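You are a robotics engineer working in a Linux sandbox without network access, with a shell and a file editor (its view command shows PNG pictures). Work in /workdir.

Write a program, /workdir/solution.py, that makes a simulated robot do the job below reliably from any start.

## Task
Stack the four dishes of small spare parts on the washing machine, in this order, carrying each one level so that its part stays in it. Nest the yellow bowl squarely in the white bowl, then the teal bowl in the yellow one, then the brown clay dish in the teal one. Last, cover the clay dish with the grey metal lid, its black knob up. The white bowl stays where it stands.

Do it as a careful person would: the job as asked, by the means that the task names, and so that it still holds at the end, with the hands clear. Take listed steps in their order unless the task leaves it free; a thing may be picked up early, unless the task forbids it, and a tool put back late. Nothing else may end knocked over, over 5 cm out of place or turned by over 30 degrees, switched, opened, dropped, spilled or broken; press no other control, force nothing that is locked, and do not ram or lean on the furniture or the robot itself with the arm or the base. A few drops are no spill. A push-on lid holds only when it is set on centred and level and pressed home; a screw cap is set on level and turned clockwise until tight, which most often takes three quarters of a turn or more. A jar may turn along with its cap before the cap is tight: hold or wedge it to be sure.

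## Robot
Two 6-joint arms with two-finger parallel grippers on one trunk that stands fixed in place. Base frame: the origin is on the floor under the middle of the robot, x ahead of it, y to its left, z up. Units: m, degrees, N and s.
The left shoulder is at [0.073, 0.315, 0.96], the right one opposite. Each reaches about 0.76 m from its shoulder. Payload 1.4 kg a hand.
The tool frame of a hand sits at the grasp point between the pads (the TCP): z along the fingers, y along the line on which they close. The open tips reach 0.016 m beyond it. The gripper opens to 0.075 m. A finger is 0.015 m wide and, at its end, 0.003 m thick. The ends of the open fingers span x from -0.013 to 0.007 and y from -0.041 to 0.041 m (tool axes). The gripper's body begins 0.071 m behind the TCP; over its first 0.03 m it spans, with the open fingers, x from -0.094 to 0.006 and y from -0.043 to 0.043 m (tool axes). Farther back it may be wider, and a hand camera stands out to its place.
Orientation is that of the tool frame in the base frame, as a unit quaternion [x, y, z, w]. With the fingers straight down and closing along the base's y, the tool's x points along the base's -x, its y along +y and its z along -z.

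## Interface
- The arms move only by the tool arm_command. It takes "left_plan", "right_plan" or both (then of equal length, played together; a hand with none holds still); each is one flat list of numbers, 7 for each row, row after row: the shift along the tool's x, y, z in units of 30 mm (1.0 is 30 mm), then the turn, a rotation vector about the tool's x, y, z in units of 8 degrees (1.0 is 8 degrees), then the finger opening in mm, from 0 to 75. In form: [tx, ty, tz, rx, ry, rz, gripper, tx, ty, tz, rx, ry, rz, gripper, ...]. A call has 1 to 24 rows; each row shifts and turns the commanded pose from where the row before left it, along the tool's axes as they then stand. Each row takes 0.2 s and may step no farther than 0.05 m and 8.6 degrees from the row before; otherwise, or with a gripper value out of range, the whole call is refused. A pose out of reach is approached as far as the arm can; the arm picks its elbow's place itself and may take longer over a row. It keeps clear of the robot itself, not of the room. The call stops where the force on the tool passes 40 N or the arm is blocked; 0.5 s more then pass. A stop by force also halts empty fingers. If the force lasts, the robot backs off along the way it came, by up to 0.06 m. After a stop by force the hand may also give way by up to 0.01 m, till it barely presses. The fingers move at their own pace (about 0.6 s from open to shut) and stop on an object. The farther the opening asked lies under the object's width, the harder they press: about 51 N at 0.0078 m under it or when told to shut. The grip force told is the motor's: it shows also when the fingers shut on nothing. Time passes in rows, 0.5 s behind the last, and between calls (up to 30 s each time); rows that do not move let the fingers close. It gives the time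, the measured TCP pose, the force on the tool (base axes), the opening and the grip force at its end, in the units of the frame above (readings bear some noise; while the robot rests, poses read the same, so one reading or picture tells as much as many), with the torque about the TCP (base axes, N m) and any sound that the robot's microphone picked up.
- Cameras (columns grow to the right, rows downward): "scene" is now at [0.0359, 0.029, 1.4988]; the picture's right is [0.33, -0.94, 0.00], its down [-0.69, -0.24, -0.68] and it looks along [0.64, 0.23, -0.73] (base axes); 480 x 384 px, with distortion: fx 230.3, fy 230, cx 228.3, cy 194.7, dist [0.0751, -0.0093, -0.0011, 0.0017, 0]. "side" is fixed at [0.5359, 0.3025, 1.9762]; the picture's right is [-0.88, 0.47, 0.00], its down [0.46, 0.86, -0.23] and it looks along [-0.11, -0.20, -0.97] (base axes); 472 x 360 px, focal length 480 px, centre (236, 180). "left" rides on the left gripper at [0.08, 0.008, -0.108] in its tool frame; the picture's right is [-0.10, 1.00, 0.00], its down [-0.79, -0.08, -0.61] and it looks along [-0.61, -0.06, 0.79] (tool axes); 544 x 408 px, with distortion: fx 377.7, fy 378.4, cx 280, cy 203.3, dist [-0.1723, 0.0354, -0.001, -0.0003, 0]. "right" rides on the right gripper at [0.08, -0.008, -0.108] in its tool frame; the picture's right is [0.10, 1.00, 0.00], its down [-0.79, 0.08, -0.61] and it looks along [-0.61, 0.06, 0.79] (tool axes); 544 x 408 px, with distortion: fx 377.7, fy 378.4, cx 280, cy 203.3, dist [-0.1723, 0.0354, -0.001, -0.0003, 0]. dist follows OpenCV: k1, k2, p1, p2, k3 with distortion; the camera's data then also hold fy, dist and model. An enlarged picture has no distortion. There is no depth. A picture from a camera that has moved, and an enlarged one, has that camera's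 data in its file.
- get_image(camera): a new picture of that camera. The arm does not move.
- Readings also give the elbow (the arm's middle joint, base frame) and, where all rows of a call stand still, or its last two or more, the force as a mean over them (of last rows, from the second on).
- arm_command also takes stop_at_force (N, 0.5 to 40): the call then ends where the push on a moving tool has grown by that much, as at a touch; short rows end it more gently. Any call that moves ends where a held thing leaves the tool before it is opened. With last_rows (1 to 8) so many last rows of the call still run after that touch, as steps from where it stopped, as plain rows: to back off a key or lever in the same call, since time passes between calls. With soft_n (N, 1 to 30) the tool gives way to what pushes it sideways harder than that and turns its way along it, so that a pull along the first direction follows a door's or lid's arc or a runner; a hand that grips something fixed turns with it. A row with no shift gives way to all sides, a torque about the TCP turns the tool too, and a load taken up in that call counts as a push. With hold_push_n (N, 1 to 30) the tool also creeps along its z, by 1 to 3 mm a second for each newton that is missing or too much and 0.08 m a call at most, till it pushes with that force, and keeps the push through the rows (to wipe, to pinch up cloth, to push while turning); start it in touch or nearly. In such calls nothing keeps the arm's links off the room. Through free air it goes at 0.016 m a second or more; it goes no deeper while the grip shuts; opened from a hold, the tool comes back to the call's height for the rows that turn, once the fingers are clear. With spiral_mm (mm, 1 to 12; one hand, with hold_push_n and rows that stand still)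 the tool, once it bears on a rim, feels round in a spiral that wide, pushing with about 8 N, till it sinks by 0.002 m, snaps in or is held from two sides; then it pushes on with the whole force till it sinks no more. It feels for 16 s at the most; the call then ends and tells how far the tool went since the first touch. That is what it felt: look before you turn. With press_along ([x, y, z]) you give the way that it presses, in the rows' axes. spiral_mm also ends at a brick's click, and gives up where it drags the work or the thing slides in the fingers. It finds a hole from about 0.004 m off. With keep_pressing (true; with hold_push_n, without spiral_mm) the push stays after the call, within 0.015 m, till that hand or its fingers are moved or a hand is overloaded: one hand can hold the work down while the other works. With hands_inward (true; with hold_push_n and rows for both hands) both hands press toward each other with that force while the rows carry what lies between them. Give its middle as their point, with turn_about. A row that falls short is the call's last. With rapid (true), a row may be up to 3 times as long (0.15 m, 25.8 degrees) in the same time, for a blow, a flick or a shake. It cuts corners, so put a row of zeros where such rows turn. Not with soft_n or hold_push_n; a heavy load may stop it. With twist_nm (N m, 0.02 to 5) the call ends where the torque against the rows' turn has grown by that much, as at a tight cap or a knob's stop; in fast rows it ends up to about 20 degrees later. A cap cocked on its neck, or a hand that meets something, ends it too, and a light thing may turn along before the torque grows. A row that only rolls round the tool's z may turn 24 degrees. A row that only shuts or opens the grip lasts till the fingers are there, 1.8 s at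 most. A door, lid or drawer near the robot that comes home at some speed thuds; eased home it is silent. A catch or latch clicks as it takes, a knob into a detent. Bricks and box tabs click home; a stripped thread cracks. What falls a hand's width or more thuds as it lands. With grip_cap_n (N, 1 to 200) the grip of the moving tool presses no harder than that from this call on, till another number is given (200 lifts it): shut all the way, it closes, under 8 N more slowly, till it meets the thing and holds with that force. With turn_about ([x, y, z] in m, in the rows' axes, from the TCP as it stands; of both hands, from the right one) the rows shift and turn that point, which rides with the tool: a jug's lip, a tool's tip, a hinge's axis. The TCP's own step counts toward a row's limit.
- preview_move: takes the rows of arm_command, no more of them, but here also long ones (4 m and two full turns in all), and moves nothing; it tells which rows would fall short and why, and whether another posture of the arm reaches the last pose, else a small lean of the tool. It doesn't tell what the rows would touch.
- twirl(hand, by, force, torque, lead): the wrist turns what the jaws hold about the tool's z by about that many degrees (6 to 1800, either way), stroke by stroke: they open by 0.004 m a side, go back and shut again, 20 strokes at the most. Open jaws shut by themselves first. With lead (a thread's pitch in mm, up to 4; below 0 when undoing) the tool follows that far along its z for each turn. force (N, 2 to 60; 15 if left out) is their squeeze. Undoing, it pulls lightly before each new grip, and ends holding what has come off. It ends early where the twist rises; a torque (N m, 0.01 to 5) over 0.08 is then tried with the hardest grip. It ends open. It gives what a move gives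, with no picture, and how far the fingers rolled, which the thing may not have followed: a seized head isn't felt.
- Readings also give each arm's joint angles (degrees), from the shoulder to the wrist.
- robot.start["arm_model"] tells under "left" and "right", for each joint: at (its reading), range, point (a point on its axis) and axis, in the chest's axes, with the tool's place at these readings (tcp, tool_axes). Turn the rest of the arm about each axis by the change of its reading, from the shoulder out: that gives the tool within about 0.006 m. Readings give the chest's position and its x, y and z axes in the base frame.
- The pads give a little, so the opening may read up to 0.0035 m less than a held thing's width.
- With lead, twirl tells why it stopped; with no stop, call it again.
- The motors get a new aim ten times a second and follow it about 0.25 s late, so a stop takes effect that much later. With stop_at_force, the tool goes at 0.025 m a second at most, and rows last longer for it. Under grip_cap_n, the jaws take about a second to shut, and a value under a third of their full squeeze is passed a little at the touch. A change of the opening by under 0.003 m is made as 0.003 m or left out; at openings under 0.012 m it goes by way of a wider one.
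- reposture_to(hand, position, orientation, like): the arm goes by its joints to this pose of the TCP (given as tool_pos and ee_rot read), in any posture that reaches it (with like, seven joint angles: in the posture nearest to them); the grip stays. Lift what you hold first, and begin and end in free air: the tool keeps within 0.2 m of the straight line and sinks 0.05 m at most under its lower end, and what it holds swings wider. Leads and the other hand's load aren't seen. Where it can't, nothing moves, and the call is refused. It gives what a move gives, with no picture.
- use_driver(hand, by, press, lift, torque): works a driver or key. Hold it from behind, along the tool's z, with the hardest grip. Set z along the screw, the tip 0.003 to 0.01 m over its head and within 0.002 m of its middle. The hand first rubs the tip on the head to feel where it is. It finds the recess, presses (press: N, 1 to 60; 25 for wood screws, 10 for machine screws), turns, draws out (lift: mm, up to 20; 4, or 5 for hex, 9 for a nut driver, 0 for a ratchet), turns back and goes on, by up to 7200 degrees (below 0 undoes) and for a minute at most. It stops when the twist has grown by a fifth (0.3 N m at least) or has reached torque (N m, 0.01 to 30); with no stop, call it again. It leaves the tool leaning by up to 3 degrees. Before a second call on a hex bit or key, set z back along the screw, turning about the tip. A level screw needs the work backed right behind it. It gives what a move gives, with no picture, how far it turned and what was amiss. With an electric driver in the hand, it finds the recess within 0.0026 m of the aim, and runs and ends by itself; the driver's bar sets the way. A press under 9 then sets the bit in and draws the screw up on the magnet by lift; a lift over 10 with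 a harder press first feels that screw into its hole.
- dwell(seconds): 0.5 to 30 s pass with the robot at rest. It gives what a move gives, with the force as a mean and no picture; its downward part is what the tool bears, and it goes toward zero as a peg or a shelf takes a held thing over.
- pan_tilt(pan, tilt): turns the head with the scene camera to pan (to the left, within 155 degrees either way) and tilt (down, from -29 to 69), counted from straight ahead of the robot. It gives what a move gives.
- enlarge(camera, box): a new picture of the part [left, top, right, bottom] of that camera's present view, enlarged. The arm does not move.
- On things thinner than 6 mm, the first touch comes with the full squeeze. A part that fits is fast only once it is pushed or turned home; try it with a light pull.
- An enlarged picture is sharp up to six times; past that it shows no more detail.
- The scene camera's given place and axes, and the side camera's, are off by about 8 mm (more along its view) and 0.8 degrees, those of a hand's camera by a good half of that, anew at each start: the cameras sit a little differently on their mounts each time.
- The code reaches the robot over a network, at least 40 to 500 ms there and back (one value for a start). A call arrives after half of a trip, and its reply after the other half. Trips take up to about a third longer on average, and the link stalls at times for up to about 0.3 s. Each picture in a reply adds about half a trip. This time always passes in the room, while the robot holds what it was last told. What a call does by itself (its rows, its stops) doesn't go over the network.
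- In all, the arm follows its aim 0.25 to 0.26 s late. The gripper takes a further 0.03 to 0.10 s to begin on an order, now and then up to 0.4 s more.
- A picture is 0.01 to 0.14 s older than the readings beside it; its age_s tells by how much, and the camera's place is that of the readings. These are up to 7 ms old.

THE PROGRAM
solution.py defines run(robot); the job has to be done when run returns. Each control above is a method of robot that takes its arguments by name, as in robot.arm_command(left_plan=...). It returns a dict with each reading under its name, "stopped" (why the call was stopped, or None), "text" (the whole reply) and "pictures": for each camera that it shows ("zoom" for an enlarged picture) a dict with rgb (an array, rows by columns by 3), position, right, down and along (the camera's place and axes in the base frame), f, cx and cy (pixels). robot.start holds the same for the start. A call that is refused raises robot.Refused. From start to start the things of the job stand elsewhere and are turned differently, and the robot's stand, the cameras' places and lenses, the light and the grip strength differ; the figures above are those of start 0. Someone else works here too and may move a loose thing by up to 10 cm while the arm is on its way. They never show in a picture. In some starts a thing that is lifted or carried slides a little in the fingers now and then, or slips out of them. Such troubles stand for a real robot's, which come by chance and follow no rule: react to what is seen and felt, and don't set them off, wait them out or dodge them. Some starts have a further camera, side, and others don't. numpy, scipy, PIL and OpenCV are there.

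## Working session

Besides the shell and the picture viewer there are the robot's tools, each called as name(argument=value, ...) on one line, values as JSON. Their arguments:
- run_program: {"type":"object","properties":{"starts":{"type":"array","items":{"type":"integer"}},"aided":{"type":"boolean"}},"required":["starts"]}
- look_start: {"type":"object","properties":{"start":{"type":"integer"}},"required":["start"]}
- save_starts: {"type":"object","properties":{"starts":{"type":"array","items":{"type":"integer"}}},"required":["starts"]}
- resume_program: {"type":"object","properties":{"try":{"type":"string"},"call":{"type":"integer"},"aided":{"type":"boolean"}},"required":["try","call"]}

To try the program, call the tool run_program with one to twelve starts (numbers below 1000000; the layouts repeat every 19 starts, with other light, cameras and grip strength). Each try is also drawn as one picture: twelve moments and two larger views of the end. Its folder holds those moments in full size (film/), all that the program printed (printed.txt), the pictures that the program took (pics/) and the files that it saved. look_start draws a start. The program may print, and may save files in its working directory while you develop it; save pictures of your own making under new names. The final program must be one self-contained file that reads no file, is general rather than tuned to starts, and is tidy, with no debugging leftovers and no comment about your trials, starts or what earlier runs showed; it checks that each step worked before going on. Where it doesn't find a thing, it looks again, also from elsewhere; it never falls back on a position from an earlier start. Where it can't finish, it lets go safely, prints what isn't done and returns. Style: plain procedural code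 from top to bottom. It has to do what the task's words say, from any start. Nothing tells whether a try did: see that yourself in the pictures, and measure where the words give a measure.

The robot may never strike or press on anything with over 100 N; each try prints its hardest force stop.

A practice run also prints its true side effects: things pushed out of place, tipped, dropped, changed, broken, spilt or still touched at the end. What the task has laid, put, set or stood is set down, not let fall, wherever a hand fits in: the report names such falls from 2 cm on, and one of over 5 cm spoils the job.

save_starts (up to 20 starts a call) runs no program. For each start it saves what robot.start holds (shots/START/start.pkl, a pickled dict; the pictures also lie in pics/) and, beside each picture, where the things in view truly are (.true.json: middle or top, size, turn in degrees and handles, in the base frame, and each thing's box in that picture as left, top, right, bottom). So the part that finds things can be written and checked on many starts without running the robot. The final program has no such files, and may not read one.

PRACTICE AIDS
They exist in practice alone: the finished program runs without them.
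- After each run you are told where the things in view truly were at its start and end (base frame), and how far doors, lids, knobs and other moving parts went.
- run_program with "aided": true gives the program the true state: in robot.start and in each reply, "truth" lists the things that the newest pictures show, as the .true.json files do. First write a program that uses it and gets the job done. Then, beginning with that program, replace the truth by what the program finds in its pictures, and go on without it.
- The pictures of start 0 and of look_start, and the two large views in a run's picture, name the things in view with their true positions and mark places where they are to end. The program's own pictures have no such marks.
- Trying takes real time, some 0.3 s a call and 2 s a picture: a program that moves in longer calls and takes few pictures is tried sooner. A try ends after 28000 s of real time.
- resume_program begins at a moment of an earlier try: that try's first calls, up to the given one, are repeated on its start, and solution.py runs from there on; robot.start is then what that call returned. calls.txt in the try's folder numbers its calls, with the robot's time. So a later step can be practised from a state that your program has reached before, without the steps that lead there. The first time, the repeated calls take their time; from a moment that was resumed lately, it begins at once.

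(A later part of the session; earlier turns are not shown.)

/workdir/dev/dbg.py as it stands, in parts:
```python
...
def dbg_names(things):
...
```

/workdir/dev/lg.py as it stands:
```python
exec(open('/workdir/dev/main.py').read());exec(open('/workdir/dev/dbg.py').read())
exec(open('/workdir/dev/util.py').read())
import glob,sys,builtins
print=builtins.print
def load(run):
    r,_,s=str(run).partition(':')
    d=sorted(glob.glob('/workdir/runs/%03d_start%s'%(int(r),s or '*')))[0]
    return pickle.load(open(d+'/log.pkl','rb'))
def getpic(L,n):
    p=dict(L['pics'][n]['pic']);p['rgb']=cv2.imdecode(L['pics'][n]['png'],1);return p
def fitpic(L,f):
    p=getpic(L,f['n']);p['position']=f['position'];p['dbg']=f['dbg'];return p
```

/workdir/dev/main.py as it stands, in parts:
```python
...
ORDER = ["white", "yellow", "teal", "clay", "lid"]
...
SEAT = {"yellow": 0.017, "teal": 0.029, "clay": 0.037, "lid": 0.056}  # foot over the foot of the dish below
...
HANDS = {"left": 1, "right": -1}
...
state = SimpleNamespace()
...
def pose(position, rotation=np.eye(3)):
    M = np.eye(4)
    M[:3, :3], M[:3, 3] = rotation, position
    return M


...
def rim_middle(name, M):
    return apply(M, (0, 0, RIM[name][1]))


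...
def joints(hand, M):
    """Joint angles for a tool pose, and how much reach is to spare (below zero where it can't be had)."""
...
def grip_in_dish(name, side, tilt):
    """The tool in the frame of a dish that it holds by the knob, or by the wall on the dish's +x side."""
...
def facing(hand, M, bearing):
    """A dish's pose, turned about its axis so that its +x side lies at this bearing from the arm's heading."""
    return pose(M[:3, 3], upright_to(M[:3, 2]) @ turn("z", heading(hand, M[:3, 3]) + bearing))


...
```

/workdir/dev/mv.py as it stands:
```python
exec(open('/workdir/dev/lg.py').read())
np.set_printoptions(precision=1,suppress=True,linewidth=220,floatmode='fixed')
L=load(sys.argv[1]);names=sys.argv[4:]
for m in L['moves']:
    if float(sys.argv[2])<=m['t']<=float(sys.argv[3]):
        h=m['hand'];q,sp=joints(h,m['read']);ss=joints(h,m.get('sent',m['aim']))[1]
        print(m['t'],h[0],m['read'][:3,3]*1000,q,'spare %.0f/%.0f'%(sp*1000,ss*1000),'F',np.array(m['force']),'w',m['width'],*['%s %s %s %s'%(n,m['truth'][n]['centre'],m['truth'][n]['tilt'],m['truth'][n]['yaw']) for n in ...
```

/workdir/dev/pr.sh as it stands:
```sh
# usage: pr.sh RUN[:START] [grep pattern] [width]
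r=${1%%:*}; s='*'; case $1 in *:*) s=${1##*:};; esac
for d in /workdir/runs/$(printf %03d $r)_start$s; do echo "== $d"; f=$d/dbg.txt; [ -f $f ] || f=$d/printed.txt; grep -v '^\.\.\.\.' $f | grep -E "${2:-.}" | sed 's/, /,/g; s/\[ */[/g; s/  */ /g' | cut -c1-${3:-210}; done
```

View /workdir/start0/pics/000_scene.png

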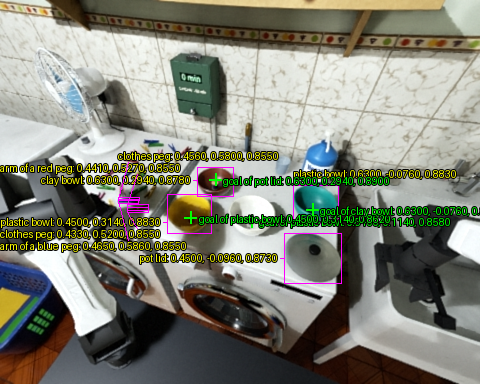

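```bash
cd /workdir && ls runs/012_start17 runs/012_start17/film && cat dev/util.py && sh dev/pr.sh 12:17 'plan|The |stands|!!|SETB|beside|over|way' 200 | head -70
```

```text
runs/012_start17:
calls.txt
dbg.txt
film
film.png
log.pkl
pics
printed.txt
solution.py

runs/012_start17/film:
00_0s.png
01_13s.png
02_26s.png
03_37s.png
04_50s.png
05_61s.png
06_67s.png
07_80s.png
08_94s.png
09_106s.png
10_118s.png
11_132s.png
def grid(ims,cols,name='/workdir/pics/m.png'):
    w=max(i.shape[1] for i in ims);h=max(i.shape[0] for i in ims)
    W=np.zeros((h*((len(ims)+cols-1)//cols),w*cols,3),np.uint8)
    for i,im in enumerate(ims): W[h*(i//cols):h*(i//cols)+im.shape[0],w*(i%cols):w*(i%cols)+im.shape[1]]=im
    cv2.imwrite(name,W)
def overlay(pic,size=400,text='',gam=.7):
    uv,hit=pic['dbg']
    lo=np.maximum(uv.min(0)-12,0).astype(int);hi=np.minimum(uv.max(0)+12,pic['rgb'].shape[1::-1]).astype(int)
    if (hi-lo).min()<8: lo=np.zeros(2,int);hi=np.array(pic['rgb'].shape[1::-1])
    k=size/max((hi-lo)[0],(hi-lo)[1]*1.25)
    im=cv2.resize((255*(pic['rgb'][lo[1]:hi[1],lo[0]:hi[0],::-1]/255)**gam).astype(np.uint8),None,fx=k,fy=k,interpolation=cv2.INTER_CUBIC)
    for p,h in zip((uv-lo+.5)*k-.5,hit): cv2.circle(im,tuple(int(round(v)) for v in p),1 if size>300 else 0,(0,255,0) if h>.25 else (0,0,255),-1)
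    cv2.putText(im,text,(3,12),0,.42,(255,0,255),1)
    return im
== /workdir/runs/012_start17
plan yellow left 120 120 40 0.3
 beside t 42.8 w 0.0029 15.3 F [-1.8,0.4,-3.3] lag [-3. -0. -3.] | white [0.61,0.129,0.883] 0 90.0 | yellow [0.558,0.299,0.977] 2 102.0 | part [8. 2.] 2
 way t 44.9 w 0.0029 15.5 F [-2.5,0.5,-1.2] lag [-3. 2. -5.] | white [0.61,0.129,0.883] 0 90.0 | yellow [0.568,0.266,0.971] 1 98.0 | part [8. 2.] 1
 way t 46.9 w 0.0029 15.3 F [-6.3,1.1,-3.5] lag [-3. 2. -6.] | white [0.61,0.129,0.883] 0 90.0 | yellow [0.582,0.221,0.973] 2 93.0 | part [8. 1.] 2
 way t 50.1 w 0.0029 15.6 F [-6.1,1.2,-4.0] lag [-1. 1. -4.] | white [0.61,0.129,0.883] 0 90.0 | yellow [0.615,0.129,0.976] 2 84.0 | part [7. 0.] 2
 over [4.2 0.7 2. ] 1.0
 stands? yellow [0.4 -0.2 -4.1] [-0.7 0.3]
plan teal right 140 120 65 9.8
 beside t 125.3 w 0.0079 21.1 F [3.8,0.6,-1.5] lag [-3. -2. -14.] | yellow [0.611,0.129,0.896] 2 85.0 | teal [0.692,-0.026,0.987] 2 98.0 | part [1. 1.] 2
 !! t 127.4 stopped stopped in row 5 (right hand): the force on the tool passed its limit at 40 N (the readings are from after the stop); the commanded pose is now the measured one
The teal bowl: the right arm was stopped: stopped in row 5 (right hand): the force on the tool passed its limit at 40 N (the readings are from after the stop); the commanded pose is now the measured o
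 SETBACK t 127.4 w 0.0079 20.9 F [8.3,2.8,0.9] lag [0. 0. 0.] | yellow [0.611,0.129,0.896] 2 85.0 | teal [0.676,0.001,0.975] 1 98.0 | part [0. 1.] 1
 !! t 131.7 stopped stopped in row 4 (right hand): the force on the tool passed its limit at 40 N (the readings are from after the stop); the commanded pose is now the measured one
 carry_to(blend(beside,over,share),plan.pick + share * (plan.place - plan.pick),tries=1)
```

```bash
cd /workdir && cat > dev/reach2.py <<'EOF'
exec(open('/workdir/dev/lg.py').read())
import json
def layout(s):
    th=[]
    for c in ('side','scene','left','right'):
        try: th+=json.load(open(f'/workdir/shots/{s}/pics/000_{c}.true.json'))['things']
        except Exception: pass
    t=dbg_names(th);W=np.array(t['white']['centre'])
    tr={'white':W,'yellow':W+[-.06,.2,0],'teal':W+[.12,-.19,0],'clay':W+[.12,.18,0],'lid':np.array(t['lid']['centre'])}
    for n in ('clay',):
        if n in t: tr[n]=np.array(t[n]['centre'])
    for u in th:
        if u['name']=='plastic bowl': tr['yellow' if u['centre'][1]>W[1] else 'teal']=np.array(u['centre'])
    return tr,th
if __name__=='__main__':
  for s in range(19):
    tr,th=layout(s)
    state.where={n:pose((*tr[n][:2],.85)) for n in ORDER};state.worktop=.85
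    line='%2d W %.2f %.2f '%(s,*tr['white'][:2])
    for below,name in zip(ORDER,ORDER[1:]):
        base=state.where[below];seat=pose(base[:3,3]+(0,0,SEAT[name]));over=pose(rim_middle(below,base)+(0,0,.025))
        hand='left' if name in('yellow','clay') else 'right'
        line+='| %s'%name
        for tilt in (45,55,65,75):
            g=grip_in_dish(name,HANDS[hand],tilt)
            bs=[HANDS[hand]*b for b in range(60,161,10)]
            bs=[b for b in range(-160,161,10)]
            out=[]
            for M in (state.where[name],over):
                out.append(max((joints(hand,facing(hand,M,b)@grip_in_dish(name,sd,tilt))[1],b) for b in bs for sd in (1,-1)))
            line+=' %3.0f/%3.0f'%(out[0][0]*1000,out[1][0]*1000)
        state.where[name]=seat
    print(line)
EOF
python3 dev/reach2.py
```

```text
 0 W 0.51 0.11 | yellow 169/127 147/166 117/179 102/169| teal  64/ 17  97/ 54 125/ 88 139/110| clay 107/105 141/144 169/179 144/173| lid 175/-25 144/ 17 119/ 58 100/ 95
 1 W 0.53 0.05 | yellow 176/ 91 156/130 133/166 111/175| teal  64/ 38  97/ 75 125/109 139/133| clay  84/ 70 117/108 144/144 148/171| lid 170/ -5 141/ 38 119/ 79 100/116
 2 W 0.59 0.10 | yellow 176/ 66 179/104 150/140 145/167| teal  -0/-26  32/ 10  59/ 43  71/ 64| clay  34/ 46  67/ 84  93/119 105/145| lid 176/-68 168/-26 141/ 14 119/ 50
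 3 W 0.56 0.06 | yellow 178/ 72 161/111 147/147 131/174| teal  36/ 15  69/ 52  96/ 85 109/107| clay  57/ 52  90/ 90 117/126 129/152| lid 178/-28 159/ 15 132/ 55 110/ 92
 4 W 0.56 0.06 | yellow 178/ 73 161/111 147/147 130/175| teal  36/ 14  69/ 51  96/ 85 109/107| clay  57/ 53  90/ 91 117/126 129/152| lid 177/-28 156/ 14 129/ 55 108/ 92
 5 W 0.51 0.05 | yellow 169/107 148/146 119/178 103/171| teal  82/ 50 116/ 87 144/122 153/146| clay 104/ 86 137/124 165/161 146/178| lid 164/  7 140/ 49 117/ 91  97/128
 6 W 0.51 0.07 | yellow 169/111 148/150 118/176 102/173| teal  79/ 44 113/ 82 141/116 154/139| clay 105/ 90 138/128 166/165 146/177| lid 166/  1 141/ 44 118/ 85  99/123
 7 W 0.57 0.10 | yellow 177/ 82 164/121 148/157 133/176| teal  19/-11  51/ 25  79/ 58  91/ 79| clay  54/ 62  87/100 114/135 126/162| lid 175/-54 152/-11 125/ 29 104/ 65
 8 W 0.56 0.05 | yellow 178/ 70 161/109 147/145 130/172| teal  39/ 19  72/ 56  99/ 89 112/112| clay  57/ 51  90/ 88 117/124 130/150| lid 164/-24 140/ 19 116/ 59  94/ 96
 9 W 0.62 0.10 | yellow 171/ 43 175/ 81 170/116 149/143| teal -27/-46   5/-11  32/ 22  44/ 42| clay   7/ 24  38/ 62  65/ 96  76/121| lid 179/-88 163/-46 136/ -7 115/ 29
10 W 0.56 -0.03 | yellow 176/ 35 174/ 73 149/108 143/134| teal  52/ 54  85/ 92 113/126 126/150| clay  43/ 16  75/ 54 102/ 88 114/112| lid 171/ 11 141/ 54 119/ 95 100/133
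11 W 0.61 0.06 | yellow 175/ 35 179/ 73 167/108 148/134| teal -11/-22  22/ 14  48/ 47  61/ 68| clay  10/ 17  42/ 54  68/ 88  80/112| lid 138/-64 178/-22 160/ 18 135/ 54
12 W 0.56 0.05 | yellow 179/ 70 161/109 147/145 131/172| teal  37/ 17  70/ 54  98/ 88 111/110| clay  57/ 51  89/ 88 116/124 129/150| lid 176/-25 161/ 17 134/ 58 113/ 95
13 W 0.48 0.05 | yellow 163/125 131/164 109/176  97/171| teal 109/ 70 143/108 172/143 147/168| clay 130/103 164/142 179/179 147/175| lid 149/ 27 124/ 70 100/111  79/150
14 W 0.61 0.12 | yellow 176/ 52 178/ 90 166/126 148/153| teal -26/-51   6/-15  33/ 17  45/ 37| clay  13/ 33  45/ 71  71/106  83/130| lid 125/-92 165/-50 171/-11 140/ 25
15 W 0.56 0.01 | yellow 175/ 55 165/ 93 148/129 135/156| teal  46/ 36  79/ 73 106/107 119/130| clay  52/ 36  84/ 73 111/108 123/133| lid 174/ -7 153/ 35 126/ 76 105/114
16 W 0.60 0.05 | yellow 179/ 36 176/ 74 163/109 147/135| teal  -3/-13  29/ 23  56/ 56  69/ 77| clay  15/ 18  47/ 55  73/ 90  85/114| lid 179/-55 166/-13 138/ 27 117/ 63
17 W 0.61 0.13 | yellow 175/ 56 179/ 94 166/129 148/156| teal -30/-58   2/-22  29/ 10  41/ 30| clay  12/ 36  45/ 74  71/109  83/134| lid 116/-99 155/-57 178/-18 143/ 17
18 W 0.51 0.08 | yellow 169/117 147/156 117/176 102/179| teal  75/ 36 108/ 73 136/107 150/130| clay 106/ 95 140/134 168/170 145/175| lid 160/ -7 134/ 35 110/ 76  89/114
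```

```bash
cd /workdir && python3 dev/mv.py 12:17 95 135 teal | cut -c1-220
```

```text
95.5 r [648.1 -67.1 936.8] [ 11.5  50.5  66.5   3.8  50.1 -34.8] spare 54/52 F [ 1.4  0.5 -2.2] w 0.045 teal [0.73, -0.061, 0.883] 0 90.0
97.4 r [662.5 -26.3 931.0] [ 15.6  59.0  50.0  13.3  45.6 -34.3] spare 26/23 F [-9.9 -2.8 -0.6] w 0.045 teal [0.73, -0.061, 0.883] 0 90.0
98.4 r [664.9 -25.4 921.9] [ 15.6  61.6  46.2  15.9  45.7 -34.2] spare 21/21 F [-14.1  -4.7   0.3] w 0.045 teal [0.73, -0.061, 0.883] 0 90.0
99.4 r [662.1 -26.4 913.0] [ 15.6  60.8  49.7  13.3  45.6 -33.9] spare 25/25 F [15.7  3.5 -0.8] w 0.045 teal [0.73, -0.061, 0.883] 0 90.0
100.5 r [663.0 -27.4 923.4] [ 15.5  60.1  49.1  13.9  45.7 -34.0] spare 24/22 F [-6.4 -2.1 -1.9] w 0.045 teal [0.73, -0.061, 0.883] 0 90.0
101.5 r [666.1 -25.5 933.1] [ 15.5  60.4  46.9  14.9  45.9 -34.1] spare 21/21 F [-0.3  0.1 -0.1] w 0.045 teal [0.73, -0.061, 0.883] 0 90.0
102.8 r [663.4 -22.6 918.4] [ 15.9  60.8  49.2  12.9  45.6 -34.4] spare 24/24 F [-9.3 -2.3  0.9] w 0.045 teal [0.73, -0.061, 0.883] 0 90.0
103.8 r [665.4 -20.1 919.3] [ 16.1  61.5  47.6  13.5  45.3 -34.5] spare 22/21 F [-8.4 -2.0  0.1] w 0.045 teal [0.73, -0.061, 0.883] 0 90.0
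104.8 r [665.7 -21.4 919.6] [ 16.0  61.5  47.6  13.5  45.5 -34.2] spare 22/23 F [4.9 1.4 0.1] w 0.045 teal [0.73, -0.061, 0.883] 0 90.0
105.8 r [665.0 -21.7 918.7] [ 16.0  61.4  47.9  13.5  45.4 -34.4] spare 23/24 F [ 5.9  3.1 -0.4] w 0.045 teal [0.73, -0.061, 0.883] 0 90.0
106.8 r [663.6 -22.7 919.4] [ 15.9  60.5  49.7  12.2  45.5 -34.0] spare 25/24 F [-2.2 -1.1 -0.6] w 0.045 teal [0.73, -0.061, 0.883] 0 90.0
108.1 r [665.1 -21.9 927.3] [ 15.9  60.3  48.6  12.9  45.5 -34.1] spare 24/21 F [-1.1  0.1 -0.8] w 0.045 teal [0.73, -0.061, 0.883] 0 90.0
109.1 r [665.8 -21.3 929.5] [ 16.0  60.7  47.2  14.1  45.5 -34.2] spare 22/21 F [3.4 0.7 1.9] w 0.045 teal [0.73, -0.061, 0.883] 0 90.0
110.1 r [665.2 -23.0 919.9] [ 15.7  61.1  48.6  12.7  46.0 -34.4] spare 24/24 F [-0.6  0.8  1.7] w 0.045 teal [0.73, -0.061, 0.883] 0 90.0
111.2 r [664.1 -23.8 917.6] [ 15.8  60.8  49.2  12.7  45.6 -34.2] spare 25/24 F [14.1  3.5 -0.4] w 0.045 teal [0.73, -0.061, 0.883] 0 90.0
112.2 r [666.0 -23.0 925.9] [ 15.8  60.8  47.9  13.4  45.7 -34.2] spare 23/22 F [-6.1 -1.1 -1.6] w 0.045 teal [0.73, -0.061, 0.883] 0 90.0
113.5 r [666.0 -22.0 926.0] [ 16.0  60.7  47.7  13.8  45.1 -34.6] spare 22/22 F [-4.5 -1.0 -0.3] w 0.045 teal [0.73, -0.061, 0.883] 0 90.0
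114.5 r [665.7 -23.1 921.4] [ 15.9  60.9  48.2  13.6  45.0 -34.8] spare 23/23 F [-7.5 -1.8  1.1] w 0.045 teal [0.73, -0.061, 0.883] 0 90.0
116.2 r [664.8 -22.7 919.2] [ 16.0  61.0  48.3  13.6  45.1 -34.7] spare 23/23 F [2.4 0.7 2.6] w 0.022 teal [0.73, -0.061, 0.883] 0 90.0
118.2 r [663.1 -23.6 916.2] [ 15.9  60.9  48.9  13.8  45.1 -34.7] spare 24/23 F [-5.9 -2.3 -1.3] w 0.0079 teal [0.726, -0.056, 0.884] 2 94.0
119.2 r [663.2 -23.6 916.2] [ 15.9  60.9  48.8  13.8  45.1 -34.7] spare 24/23 F [-6.4 -1.9 -0.5] w 0.0079 teal [0.727, -0.056, 0.884] 3 94.0
120.6 r [663.4 -24.3 931.5] [ 15.9  60.6  45.9  17.2  45.0 -34.6] spare 20/18 F [ 1.9  0.2 -1.2] w 0.0079 teal [0.726, -0.057, 0.899] 2 94.0
124.3 r [ 631.0    3.9 1009.2] [ 18.8  64.1  19.7  43.0  46.6 -35.4] spare 1/-0 F [-4.9 -1.9 -2.1] w 0.0079 teal [0.681, -0.03, 0.947] 3 99.0
125.3 r [ 634.4    5.3 1025.7] [ 18.8  61.8  22.3  39.5  46.7 -34.9] spare 1/-0 F [ 3.8  0.6 -1.5] w 0.0079 teal [0.692, -0.026, 0.987] 2 98.0
127.4 r [ 619.6   33.1 1007.4] [ 22.2  63.2  21.7  40.8  43.0 -31.6] spare 1/-1 F [8.3 2.8 0.9] w 0.0079 teal [0.676, 0.001, 0.975] 1 98.0
129.2 r [ 634.9    5.3 1042.8] [ 18.8  60.1  23.1  38.0  46.7 -34.6] spare 2/1 F [5.2 1.4 1.6] w 0.0079 teal [0.692, -0.023, 1.007] 5 99.0
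130.4 r [632.5   4.3 999.6] [ 18.7  63.3  23.4  40.2  46.8 -34.8] spare 2/1 F [-7.3 -1.7 -4.0] w 0.0079 teal [0.686, -0.024, 0.959] 1 99.0
131.7 r [629.3   3.5 991.6] [ 18.8  64.0  22.8  42.0  46.7 -35.1] spare 2/0 F [7.9 4.4 0.6] w 0.0079 teal [0.683, -0.026, 0.955] 2 99.0
```

```bash
cd /workdir && cat dev/play2.py; cat > dev/mv2.py <<'EOF'
exec(open('/workdir/dev/lg.py').read())
np.set_printoptions(precision=2,suppress=True,linewidth=220,floatmode='fixed')
L=load(sys.argv[1]);p=None
for m in L['moves']:
    h=m['hand'];q=joints(h,m['read'])[0];s=joints(h,m['sent'])[0];a=joints(h,m['aim'])[0]
    if float(sys.argv[2])<=m['t']<=float(sys.argv[3]) and p:
        print(m['t'],h[0],'daim',(a-p[2])[:5],'dsent',(s-p[1])[:5],'dread',(q-p[0])[:5],'lag',(s-q)[:5],'z %.1f'%(1000*m['read'][2,3]))
    p=q,s,a
EOF
python3 dev/mv2.py 12:17 94 121
```

```text
exec(open('/workdir/dev/lg.py').read())
np.set_printoptions(precision=2,suppress=True,linewidth=200,floatmode='fixed')
for run in sys.argv[1:]:
  L=load(run)
  for h in HANDS:
    ms=[m for m in L['moves'] if m['hand']==h];A=np.array([joints(h,m['aim'])[0] for m in ms]);R=np.array([joints(h,m['read'])[0] for m in ms]);w=np.array([m['width'] for m in ms])
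    lag=(A-R)[1:];d=np.diff(R,axis=0);free=(w[1:]>.04)
    out=[]
    for j in range(6):
        s=[]
        for lo,hi in ((.3,2),(2,10),(10,200)):
            p=lag[free&(d[:,j]>lo)&(d[:,j]<hi),j];n=lag[free&(d[:,j]<-lo)&(d[:,j]>-hi),j]
            s.append('%4.2f'%((np.median(p)-np.median(n))/2) if len(p) and len(n) else '  - ')
        big=free&(abs(d[:,j])>.5);X=np.c_[np.ones(big.sum()),np.sign(d[big,j])];c=np.linalg.lstsq(X,lag[big,j],rcond=None)[0]
        out.append('/'.join(s)+' o%+.2f s%.2f'%(c[0],(lag[big,j]-X@c).std()))
    print(run,h[0],' | '.join(out))
94.5 r daim [-0.11 -0.35 -0.72  1.41  0.10] dsent [-0.23 -0.58 -1.18  1.97  0.27] dread [-0.13 -0.36 -0.85  1.79  0.02] lag [ 0.14 -0.92 -0.72  0.55 -0.13] z 936.7
95.5 r daim [0.00 0.00 0.00 0.00 0.00] dsent [0.00 0.00 0.00 0.00 0.00] dread [ 0.06  0.01 -0.07  0.08 -0.11] lag [ 0.08 -0.93 -0.65  0.47 -0.02] z 936.8
97.4 r daim [  4.11   9.99 -17.92  10.34  -4.44] dsent [  4.23  11.16 -17.92  10.34  -4.62] dread [  4.15   8.48 -16.45   9.48  -4.48] lag [ 0.16  1.75 -2.12  1.34 -0.16] z 931.0
98.4 r daim [-0.04  1.53 -1.54  0.89  0.04] dsent [-0.08  1.53 -1.54  0.89  0.12] dread [-0.00  2.61 -3.79  2.63  0.08] lag [ 0.07  0.67  0.12 -0.41 -0.12] z 921.9
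99.4 r daim [-0.04 -1.11  2.32 -1.78 -0.04] dsent [-0.08 -2.35  3.16 -2.34 -0.04] dread [ 0.01 -0.80  3.50 -2.64 -0.17] lag [-0.01 -0.88 -0.22 -0.11  0.01] z 913.0
100.5 r daim [-0.05 -0.27 -1.24  0.88  0.14] dsent [-0.09 -0.27 -2.08  1.44  0.34] dread [-0.14 -0.71 -0.58  0.65  0.19] lag [ 0.05 -0.43 -1.73  0.68  0.15] z 923.4
101.5 r daim [ 0.10  0.40 -0.59  0.20 -0.06] dsent [ 0.13  1.41 -0.59  0.20 -0.10] dread [ 0.07  0.33 -2.24  0.98  0.12] lag [ 0.11  0.64 -0.08 -0.10 -0.07] z 933.1
102.8 r daim [ 0.47  0.70  1.09 -1.49 -0.36] dsent [ 0.55  0.93  1.93 -2.05 -0.53] dread [ 0.37  0.34  2.26 -1.98 -0.26] lag [ 0.28  1.23 -0.42 -0.17 -0.34] z 918.4
103.8 r daim [ 0.09  0.33 -1.13  0.47 -0.10] dsent [ 0.10  0.33 -1.97  0.97 -0.11] dread [ 0.22  0.75 -1.58  0.63 -0.30] lag [ 0.15  0.82 -0.81  0.17 -0.15] z 919.3
104.8 r daim [-0.13 -0.43  0.48 -0.18  0.20] dsent [-0.26 -1.48  1.24 -0.40  0.49] dread [-0.17  0.01 -0.02 -0.04  0.22] lag [ 0.06 -0.67  0.45 -0.19  0.12] z 919.6
105.8 r daim [ 0.04 -0.43  0.48 -0.13 -0.02] dsent [ 0.06 -0.59  0.56 -0.23 -0.04] dread [ 0.02 -0.16  0.38  0.00 -0.07] lag [ 0.11 -1.09  0.63 -0.42  0.16] z 918.7
106.8 r daim [ 0.03 -0.26  0.10 -0.13  0.05] dsent [ 0.03 -0.28  0.10 -0.20  0.10] dread [-0.09 -0.87  1.77 -1.29  0.10] lag [ 0.22 -0.50 -1.04  0.67  0.16] z 919.4
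108.1 r daim [-0.07  0.27 -1.18  0.79  0.05] dsent [-0.13  1.03 -2.02  1.23  0.09] dread [ 0.04 -0.18 -1.10  0.69 -0.05] lag [ 0.05  0.72 -1.96  1.21  0.31] z 927.3
109.1 r daim [-0.12  0.40  0.00  0.06  0.10] dsent [-0.19  0.78  0.02  0.06  0.17] dread [ 0.04  0.41 -1.40  1.19  0.00] lag [-0.17  1.08 -0.53  0.08  0.47] z 929.5
110.1 r daim [-0.16  0.02  1.36 -1.11  0.10] dsent [-0.22  0.02  2.19 -1.67  0.15] dread [-0.22  0.36  1.39 -1.38  0.48] lag [-0.17  0.75  0.27 -0.21  0.14] z 919.9
111.2 r daim [ 0.07 -0.36  0.02  0.25 -0.38] dsent [ 0.12 -1.25  0.02  0.57 -0.79] dread [ 0.03 -0.23  0.63  0.00 -0.39] lag [-0.08 -0.27 -0.35  0.36 -0.26] z 917.6
112.2 r daim [ 0.03 -0.11 -0.65  0.26  0.01] dsent [ 0.06 -0.19 -1.49  0.40  0.02] dread [ 0.01 -0.08 -1.28  0.64  0.07] lag [-0.03 -0.37 -0.55  0.11 -0.32] z 925.9
113.5 r daim [ 0.20  0.19 -0.02  0.55 -0.55] dsent [ 0.31  0.67 -0.02  0.64 -0.66] dread [ 0.22 -0.03 -0.22  0.47 -0.60] lag [ 0.05  0.32 -0.35  0.28 -0.38] z 926.0
114.5 r daim [-0.03  0.22  0.18  0.09  0.04] dsent [-0.05  0.52  0.56  0.09  0.12] dread [-0.07  0.17  0.48 -0.26 -0.04] lag [ 0.07  0.68 -0.28  0.63 -0.22] z 921.4
116.2 r daim [0.00 0.00 0.00 0.00 0.00] dsent [0.00 0.00 0.00 0.00 0.00] dread [0.03 0.13 0.10 0.05 0.12] lag [ 0.04  0.55 -0.38  0.58 -0.34] z 919.2
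118.2 r daim [0.00 0.00 0.00 0.00 0.00] dsent [0.00 0.00 0.00 0.00 0.00] dread [-0.02 -0.15  0.59  0.14 -0.06] lag [ 0.07  0.69 -0.97  0.43 -0.27] z 916.2
119.2 r daim [0.00 0.00 0.00 0.00 0.00] dsent [0.00 0.00 0.00 0.00 0.00] dread [-0.00  0.04 -0.07  0.04  0.00] lag [ 0.07  0.66 -0.90  0.40 -0.28] z 916.2
120.6 r daim [-0.06 -0.29 -3.14  3.60  0.25] dsent [-0.10 -0.89 -3.52  3.60  0.56] dread [-0.05 -0.38 -2.89  3.43 -0.10] lag [ 0.01  0.14 -1.52  0.57  0.38] z 931.5
```

```bash
cd /workdir && cat > dev/seat.py <<'EOF'
exec(open('/workdir/dev/lg.py').read())
np.set_printoptions(precision=1,suppress=True,linewidth=220,floatmode='fixed')
name=sys.argv[1];below=ORDER[ORDER.index(name)-1];back=int(sys.argv[2])
for run in sys.argv[3:]:
    L=load(run);ms=L['moves']
    for i,m in enumerate(ms[1:],1):
        t=ms[i-1]['truth'].get(name);u=ms[i-1]['truth'].get(below)
        if t and u and m['width']>ms[i-1]['width']+.008 and m['hand']==ms[i-1]['hand'] and np.linalg.norm(np.subtract(t['centre'],m['read'][:3,3]))<.1 and t['centre'][2]>.89:
            print(run)
            for k in ms[i-back:i+2]:
                t=k['truth'].get(name);u=k['truth'].get(below)
                if not(t and u): continue
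                print(' ',k['t'],'aimz %.1f z %.1f'%(k['aim'][2,3]*1000,k['read'][2,3]*1000),'w %.1f'%(k['width']*1000),'Fz',k['force'][2],'rel',(np.subtract(t['centre'],u['centre'])*1000),'tilt',t['tilt'],u['tilt'],'yaw',(t['yaw']-u['yaw'])%36,'tcp-dish',((k['read'][:3,3]-t['centre'])*1000).round())
EOF
python3 dev/seat.py clay 6 12:3 12:5 11:0 11:3 11:5
```

```text
12:3
  217.3 aimz 1038.6 z 1012.4 w 4.5 Fz -0.5 rel [-1.0  0.0 38.0] tilt 1 2 yaw 4.0 tcp-dish [ 9.0 62.0 36.0]
  218.7 aimz 1034.6 z 1011.1 w 4.5 Fz -0.6 rel [ 2.0  0.0 38.0] tilt 1 1 yaw 3.0 tcp-dish [ 9.0 60.0 36.0]
  220.0 aimz 1030.6 z 1007.6 w 4.5 Fz 0.1 rel [ 1.0  1.0 38.0] tilt 1 1 yaw 34.0 tcp-dish [ 9.0 61.0 37.0]
  221.3 aimz 1026.6 z 1005.4 w 4.5 Fz -5.6 rel [ 1.0  1.0 37.0] tilt 0 0 yaw 34.0 tcp-dish [10.0 62.0 35.0]
  222.7 aimz 1022.7 z 1005.0 w 4.3 Fz -1.4 rel [ 1.0  1.0 37.0] tilt 0 0 yaw 34.0 tcp-dish [ 9.0 60.0 35.0]
  224.0 aimz 1019.1 z 1004.5 w 4.3 Fz -1.2 rel [ 2.0  0.0 37.0] tilt 1 1 yaw 34.0 tcp-dish [ 9.0 61.0 34.0]
  225.9 aimz 1019.1 z 1011.0 w 24.3 Fz 0.1 rel [ 1.0  0.0 37.0] tilt 1 0 yaw 34.0 tcp-dish [15.0 58.0 41.0]
  228.4 aimz 1062.0 z 1060.5 w 24.3 Fz 0.7 rel [ 1.0  0.0 37.0] tilt 1 0 yaw 34.0 tcp-dish [-13.0  61.0  91.0]
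12:3
  286.8 aimz 1066.0 z 1060.4 w 33.0 Fz 1.4 rel [ 1.0  0.0 37.0] tilt 1 0 yaw 34.0 tcp-dish [ 5.0 -1.0 90.0]
  288.1 aimz 1061.9 z 1051.5 w 33.0 Fz 3.3 rel [ 1.0  0.0 37.0] tilt 1 0 yaw 34.0 tcp-dish [ 4.0 -2.0 82.0]
  289.5 aimz 1058.0 z 1048.4 w 33.0 Fz 1.6 rel [ 1.0  0.0 37.0] tilt 1 0 yaw 34.0 tcp-dish [ 3.0 -2.0 78.0]
  290.9 aimz 1054.0 z 1043.9 w 33.0 Fz 1.3 rel [ 1.0  0.0 37.0] tilt 1 0 yaw 34.0 tcp-dish [ 3.0 -2.0 74.0]
  292.1 aimz 1050.0 z 1043.2 w 33.0 Fz 2.2 rel [ 1.0  1.0 37.0] tilt 1 0 yaw 34.0 tcp-dish [ 5.0 -4.0 73.0]
  293.4 aimz 1046.0 z 1043.5 w 33.0 Fz 2.1 rel [ 1.0  1.0 37.0] tilt 1 0 yaw 34.0 tcp-dish [ 4.0 -4.0 74.0]
  295.3 aimz 1046.0 z 1042.7 w 53.0 Fz -2.2 rel [ 1.0  1.0 37.0] tilt 1 0 yaw 34.0 tcp-dish [ 4.0 -4.0 73.0]
  297.8 aimz 1085.5 z 1082.1 w 53.0 Fz 1.6 rel [ 1.0  1.0 37.0] tilt 1 0 yaw 34.0 tcp-dish [-26.0  12.0 112.0]
12:5
  223.4 aimz 1020.8 z 1003.2 w 7.2 Fz -0.1 rel [-1.0  0.0 49.0] tilt 0 1 yaw 6.0 tcp-dish [10.0 62.0 21.0]
  225.2 aimz 1016.8 z 999.8 w 7.2 Fz -1.9 rel [-1.0  0.0 45.0] tilt 0 1 yaw 6.0 tcp-dish [10.0 62.0 22.0]
  226.8 aimz 1012.7 z 992.1 w 7.2 Fz -0.9 rel [ 0.0 -1.0 37.0] tilt 0 1 yaw 6.0 tcp-dish [ 9.0 62.0 22.0]
  228.5 aimz 1008.6 z 990.7 w 7.2 Fz 0.7 rel [ 1.0 -1.0 38.0] tilt 1 0 yaw 6.0 tcp-dish [ 9.0 62.0 21.0]
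  230.2 aimz 1004.6 z 990.3 w 7.2 Fz -0.7 rel [ 1.0 -1.0 36.0] tilt 1 1 yaw 6.0 tcp-dish [10.0 63.0 21.0]
  231.8 aimz 1000.7 z 988.7 w 7.2 Fz -2.8 rel [ 2.0 -2.0 36.0] tilt 1 1 yaw 6.0 tcp-dish [ 9.0 63.0 20.0]
  234.3 aimz 1000.7 z 992.3 w 27.1 Fz -0.3 rel [ 1.0 -2.0 35.0] tilt 5 0 yaw 6.0 tcp-dish [15.0 59.0 25.0]
  236.9 aimz 1045.0 z 1043.5 w 27.1 Fz -1.7 rel [ 1.0 -2.0 35.0] tilt 5 0 yaw 6.0 tcp-dish [-13.0  66.0  77.0]
12:5
  302.2 aimz 1051.3 z 1043.3 w 32.6 Fz -1.7 rel [ 1.0 -2.0 35.0] tilt 5 0 yaw 6.0 tcp-dish [ 0.0  4.0 76.0]
  303.8 aimz 1047.3 z 1039.8 w 32.6 Fz 2.5 rel [ 1.0 -2.0 35.0] tilt 5 0 yaw 6.0 tcp-dish [-0.0  3.0 73.0]
  305.5 aimz 1043.3 z 1035.1 w 32.6 Fz 2.9 rel [ 1.0 -2.0 35.0] tilt 5 0 yaw 6.0 tcp-dish [-1.0  2.0 68.0]
  307.1 aimz 1039.3 z 1034.4 w 32.6 Fz 1.9 rel [ 1.0 -2.0 35.0] tilt 5 0 yaw 6.0 tcp-dish [-1.0  2.0 67.0]
  308.7 aimz 1035.3 z 1033.9 w 32.6 Fz 2.8 rel [ 2.0 -3.0 35.0] tilt 5 0 yaw 6.0 tcp-dish [-1.0  2.0 67.0]
  310.4 aimz 1031.3 z 1033.6 w 32.6 Fz 4.2 rel [ 2.0 -3.0 35.0] tilt 6 0 yaw 6.0 tcp-dish [-1.0  2.0 67.0]
  312.7 aimz 1031.3 z 1033.4 w 52.8 Fz 0.8 rel [ 2.0 -3.0 35.0] tilt 6 0 yaw 6.0 tcp-dish [-1.0  2.0 66.0]
  315.3 aimz 1075.6 z 1072.9 w 52.8 Fz -3.6 rel [ 2.0 -3.0 35.0] tilt 6 0 yaw 6.0 tcp-dish [-26.0  18.0 106.0]
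11:0
  233.5 aimz 1011.9 z 990.9 w 4.4 Fz -0.8 rel [-1.0  0.0 41.0] tilt 1 1 yaw 25.0 tcp-dish [-5.0 58.0 27.0]
  234.7 aimz 1007.7 z 989.4 w 4.4 Fz -0.8 rel [ 0.0 -1.0 40.0] tilt 1 1 yaw 25.0 tcp-dish [-5.0 59.0 26.0]
  235.9 aimz 1003.8 z 987.4 w 4.4 Fz -0.1 rel [ 0.0 -1.0 38.0] tilt 1 0 yaw 25.0 tcp-dish [-5.0 59.0 26.0]
  237.2 aimz 999.9 z 986.1 w 4.4 Fz -0.8 rel [ 2.0 -1.0 37.0] tilt 1 1 yaw 25.0 tcp-dish [-5.0 60.0 26.0]
  238.4 aimz 996.2 z 985.6 w 4.4 Fz 0.7 rel [ 3.0 -1.0 37.0] tilt 2 1 yaw 25.0 tcp-dish [-6.0 60.0 26.0]
  239.6 aimz 992.7 z 985.3 w 4.4 Fz -2.2 rel [ 3.0 -1.0 37.0] tilt 1 1 yaw 25.0 tcp-dish [-6.0 59.0 25.0]
  241.4 aimz 992.7 z 990.9 w 24.4 Fz -2.0 rel [ 2.0 -1.0 37.0] tilt 2 1 yaw 24.0 tcp-dish [ 1.0 56.0 31.0]
  243.8 aimz 1036.1 z 1029.1 w 24.4 Fz -2.0 rel [ 2.0 -1.0 37.0] tilt 2 1 yaw 24.0 tcp-dish [-29.0  58.0  69.0]
11:3
  217.5 aimz 1015.9 z 1001.0 w 8.5 Fz -1.9 rel [ 0.0 -1.0 43.0] tilt 1 1 yaw 8.0 tcp-dish [ 5.0 62.0 25.0]
  218.8 aimz 1012.0 z 996.6 w 8.5 Fz 0.4 rel [-1.0  0.0 38.0] tilt 1 1 yaw 8.0 tcp-dish [ 5.0 61.0 26.0]
  220.2 aimz 1008.1 z 993.8 w 8.5 Fz 1.7 rel [ 2.0 -2.0 35.0] tilt 1 3 yaw 7.0 tcp-dish [ 6.0 61.0 25.0]
  221.5 aimz 1004.6 z 993.3 w 8.5 Fz 1.3 rel [ 3.0 -2.0 35.0] tilt 1 3 yaw 7.0 tcp-dish [ 5.0 61.0 24.0]
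  222.8 aimz 1001.2 z 993.3 w 8.5 Fz -2.1 rel [ 3.0 -3.0 35.0] tilt 1 3 yaw 7.0 tcp-dish [ 5.0 61.0 24.0]
  224.2 aimz 997.8 z 993.5 w 8.5 Fz -2.8 rel [ 3.0 -3.0 35.0] tilt 1 4 yaw 8.0 tcp-dish [ 5.0 60.0 25.0]
  226.1 aimz 997.8 z 995.4 w 28.5 Fz -1.9 rel [ 2.0 -2.0 34.0] tilt 4 1 yaw 7.0 tcp-dish [ 6.0 60.0 28.0]
  228.5 aimz 1039.9 z 1035.8 w 28.5 Fz 0.0 rel [ 2.0 -2.0 34.0] tilt 4 1 yaw 7.0 tcp-dish [-21.0  64.0  69.0]
```

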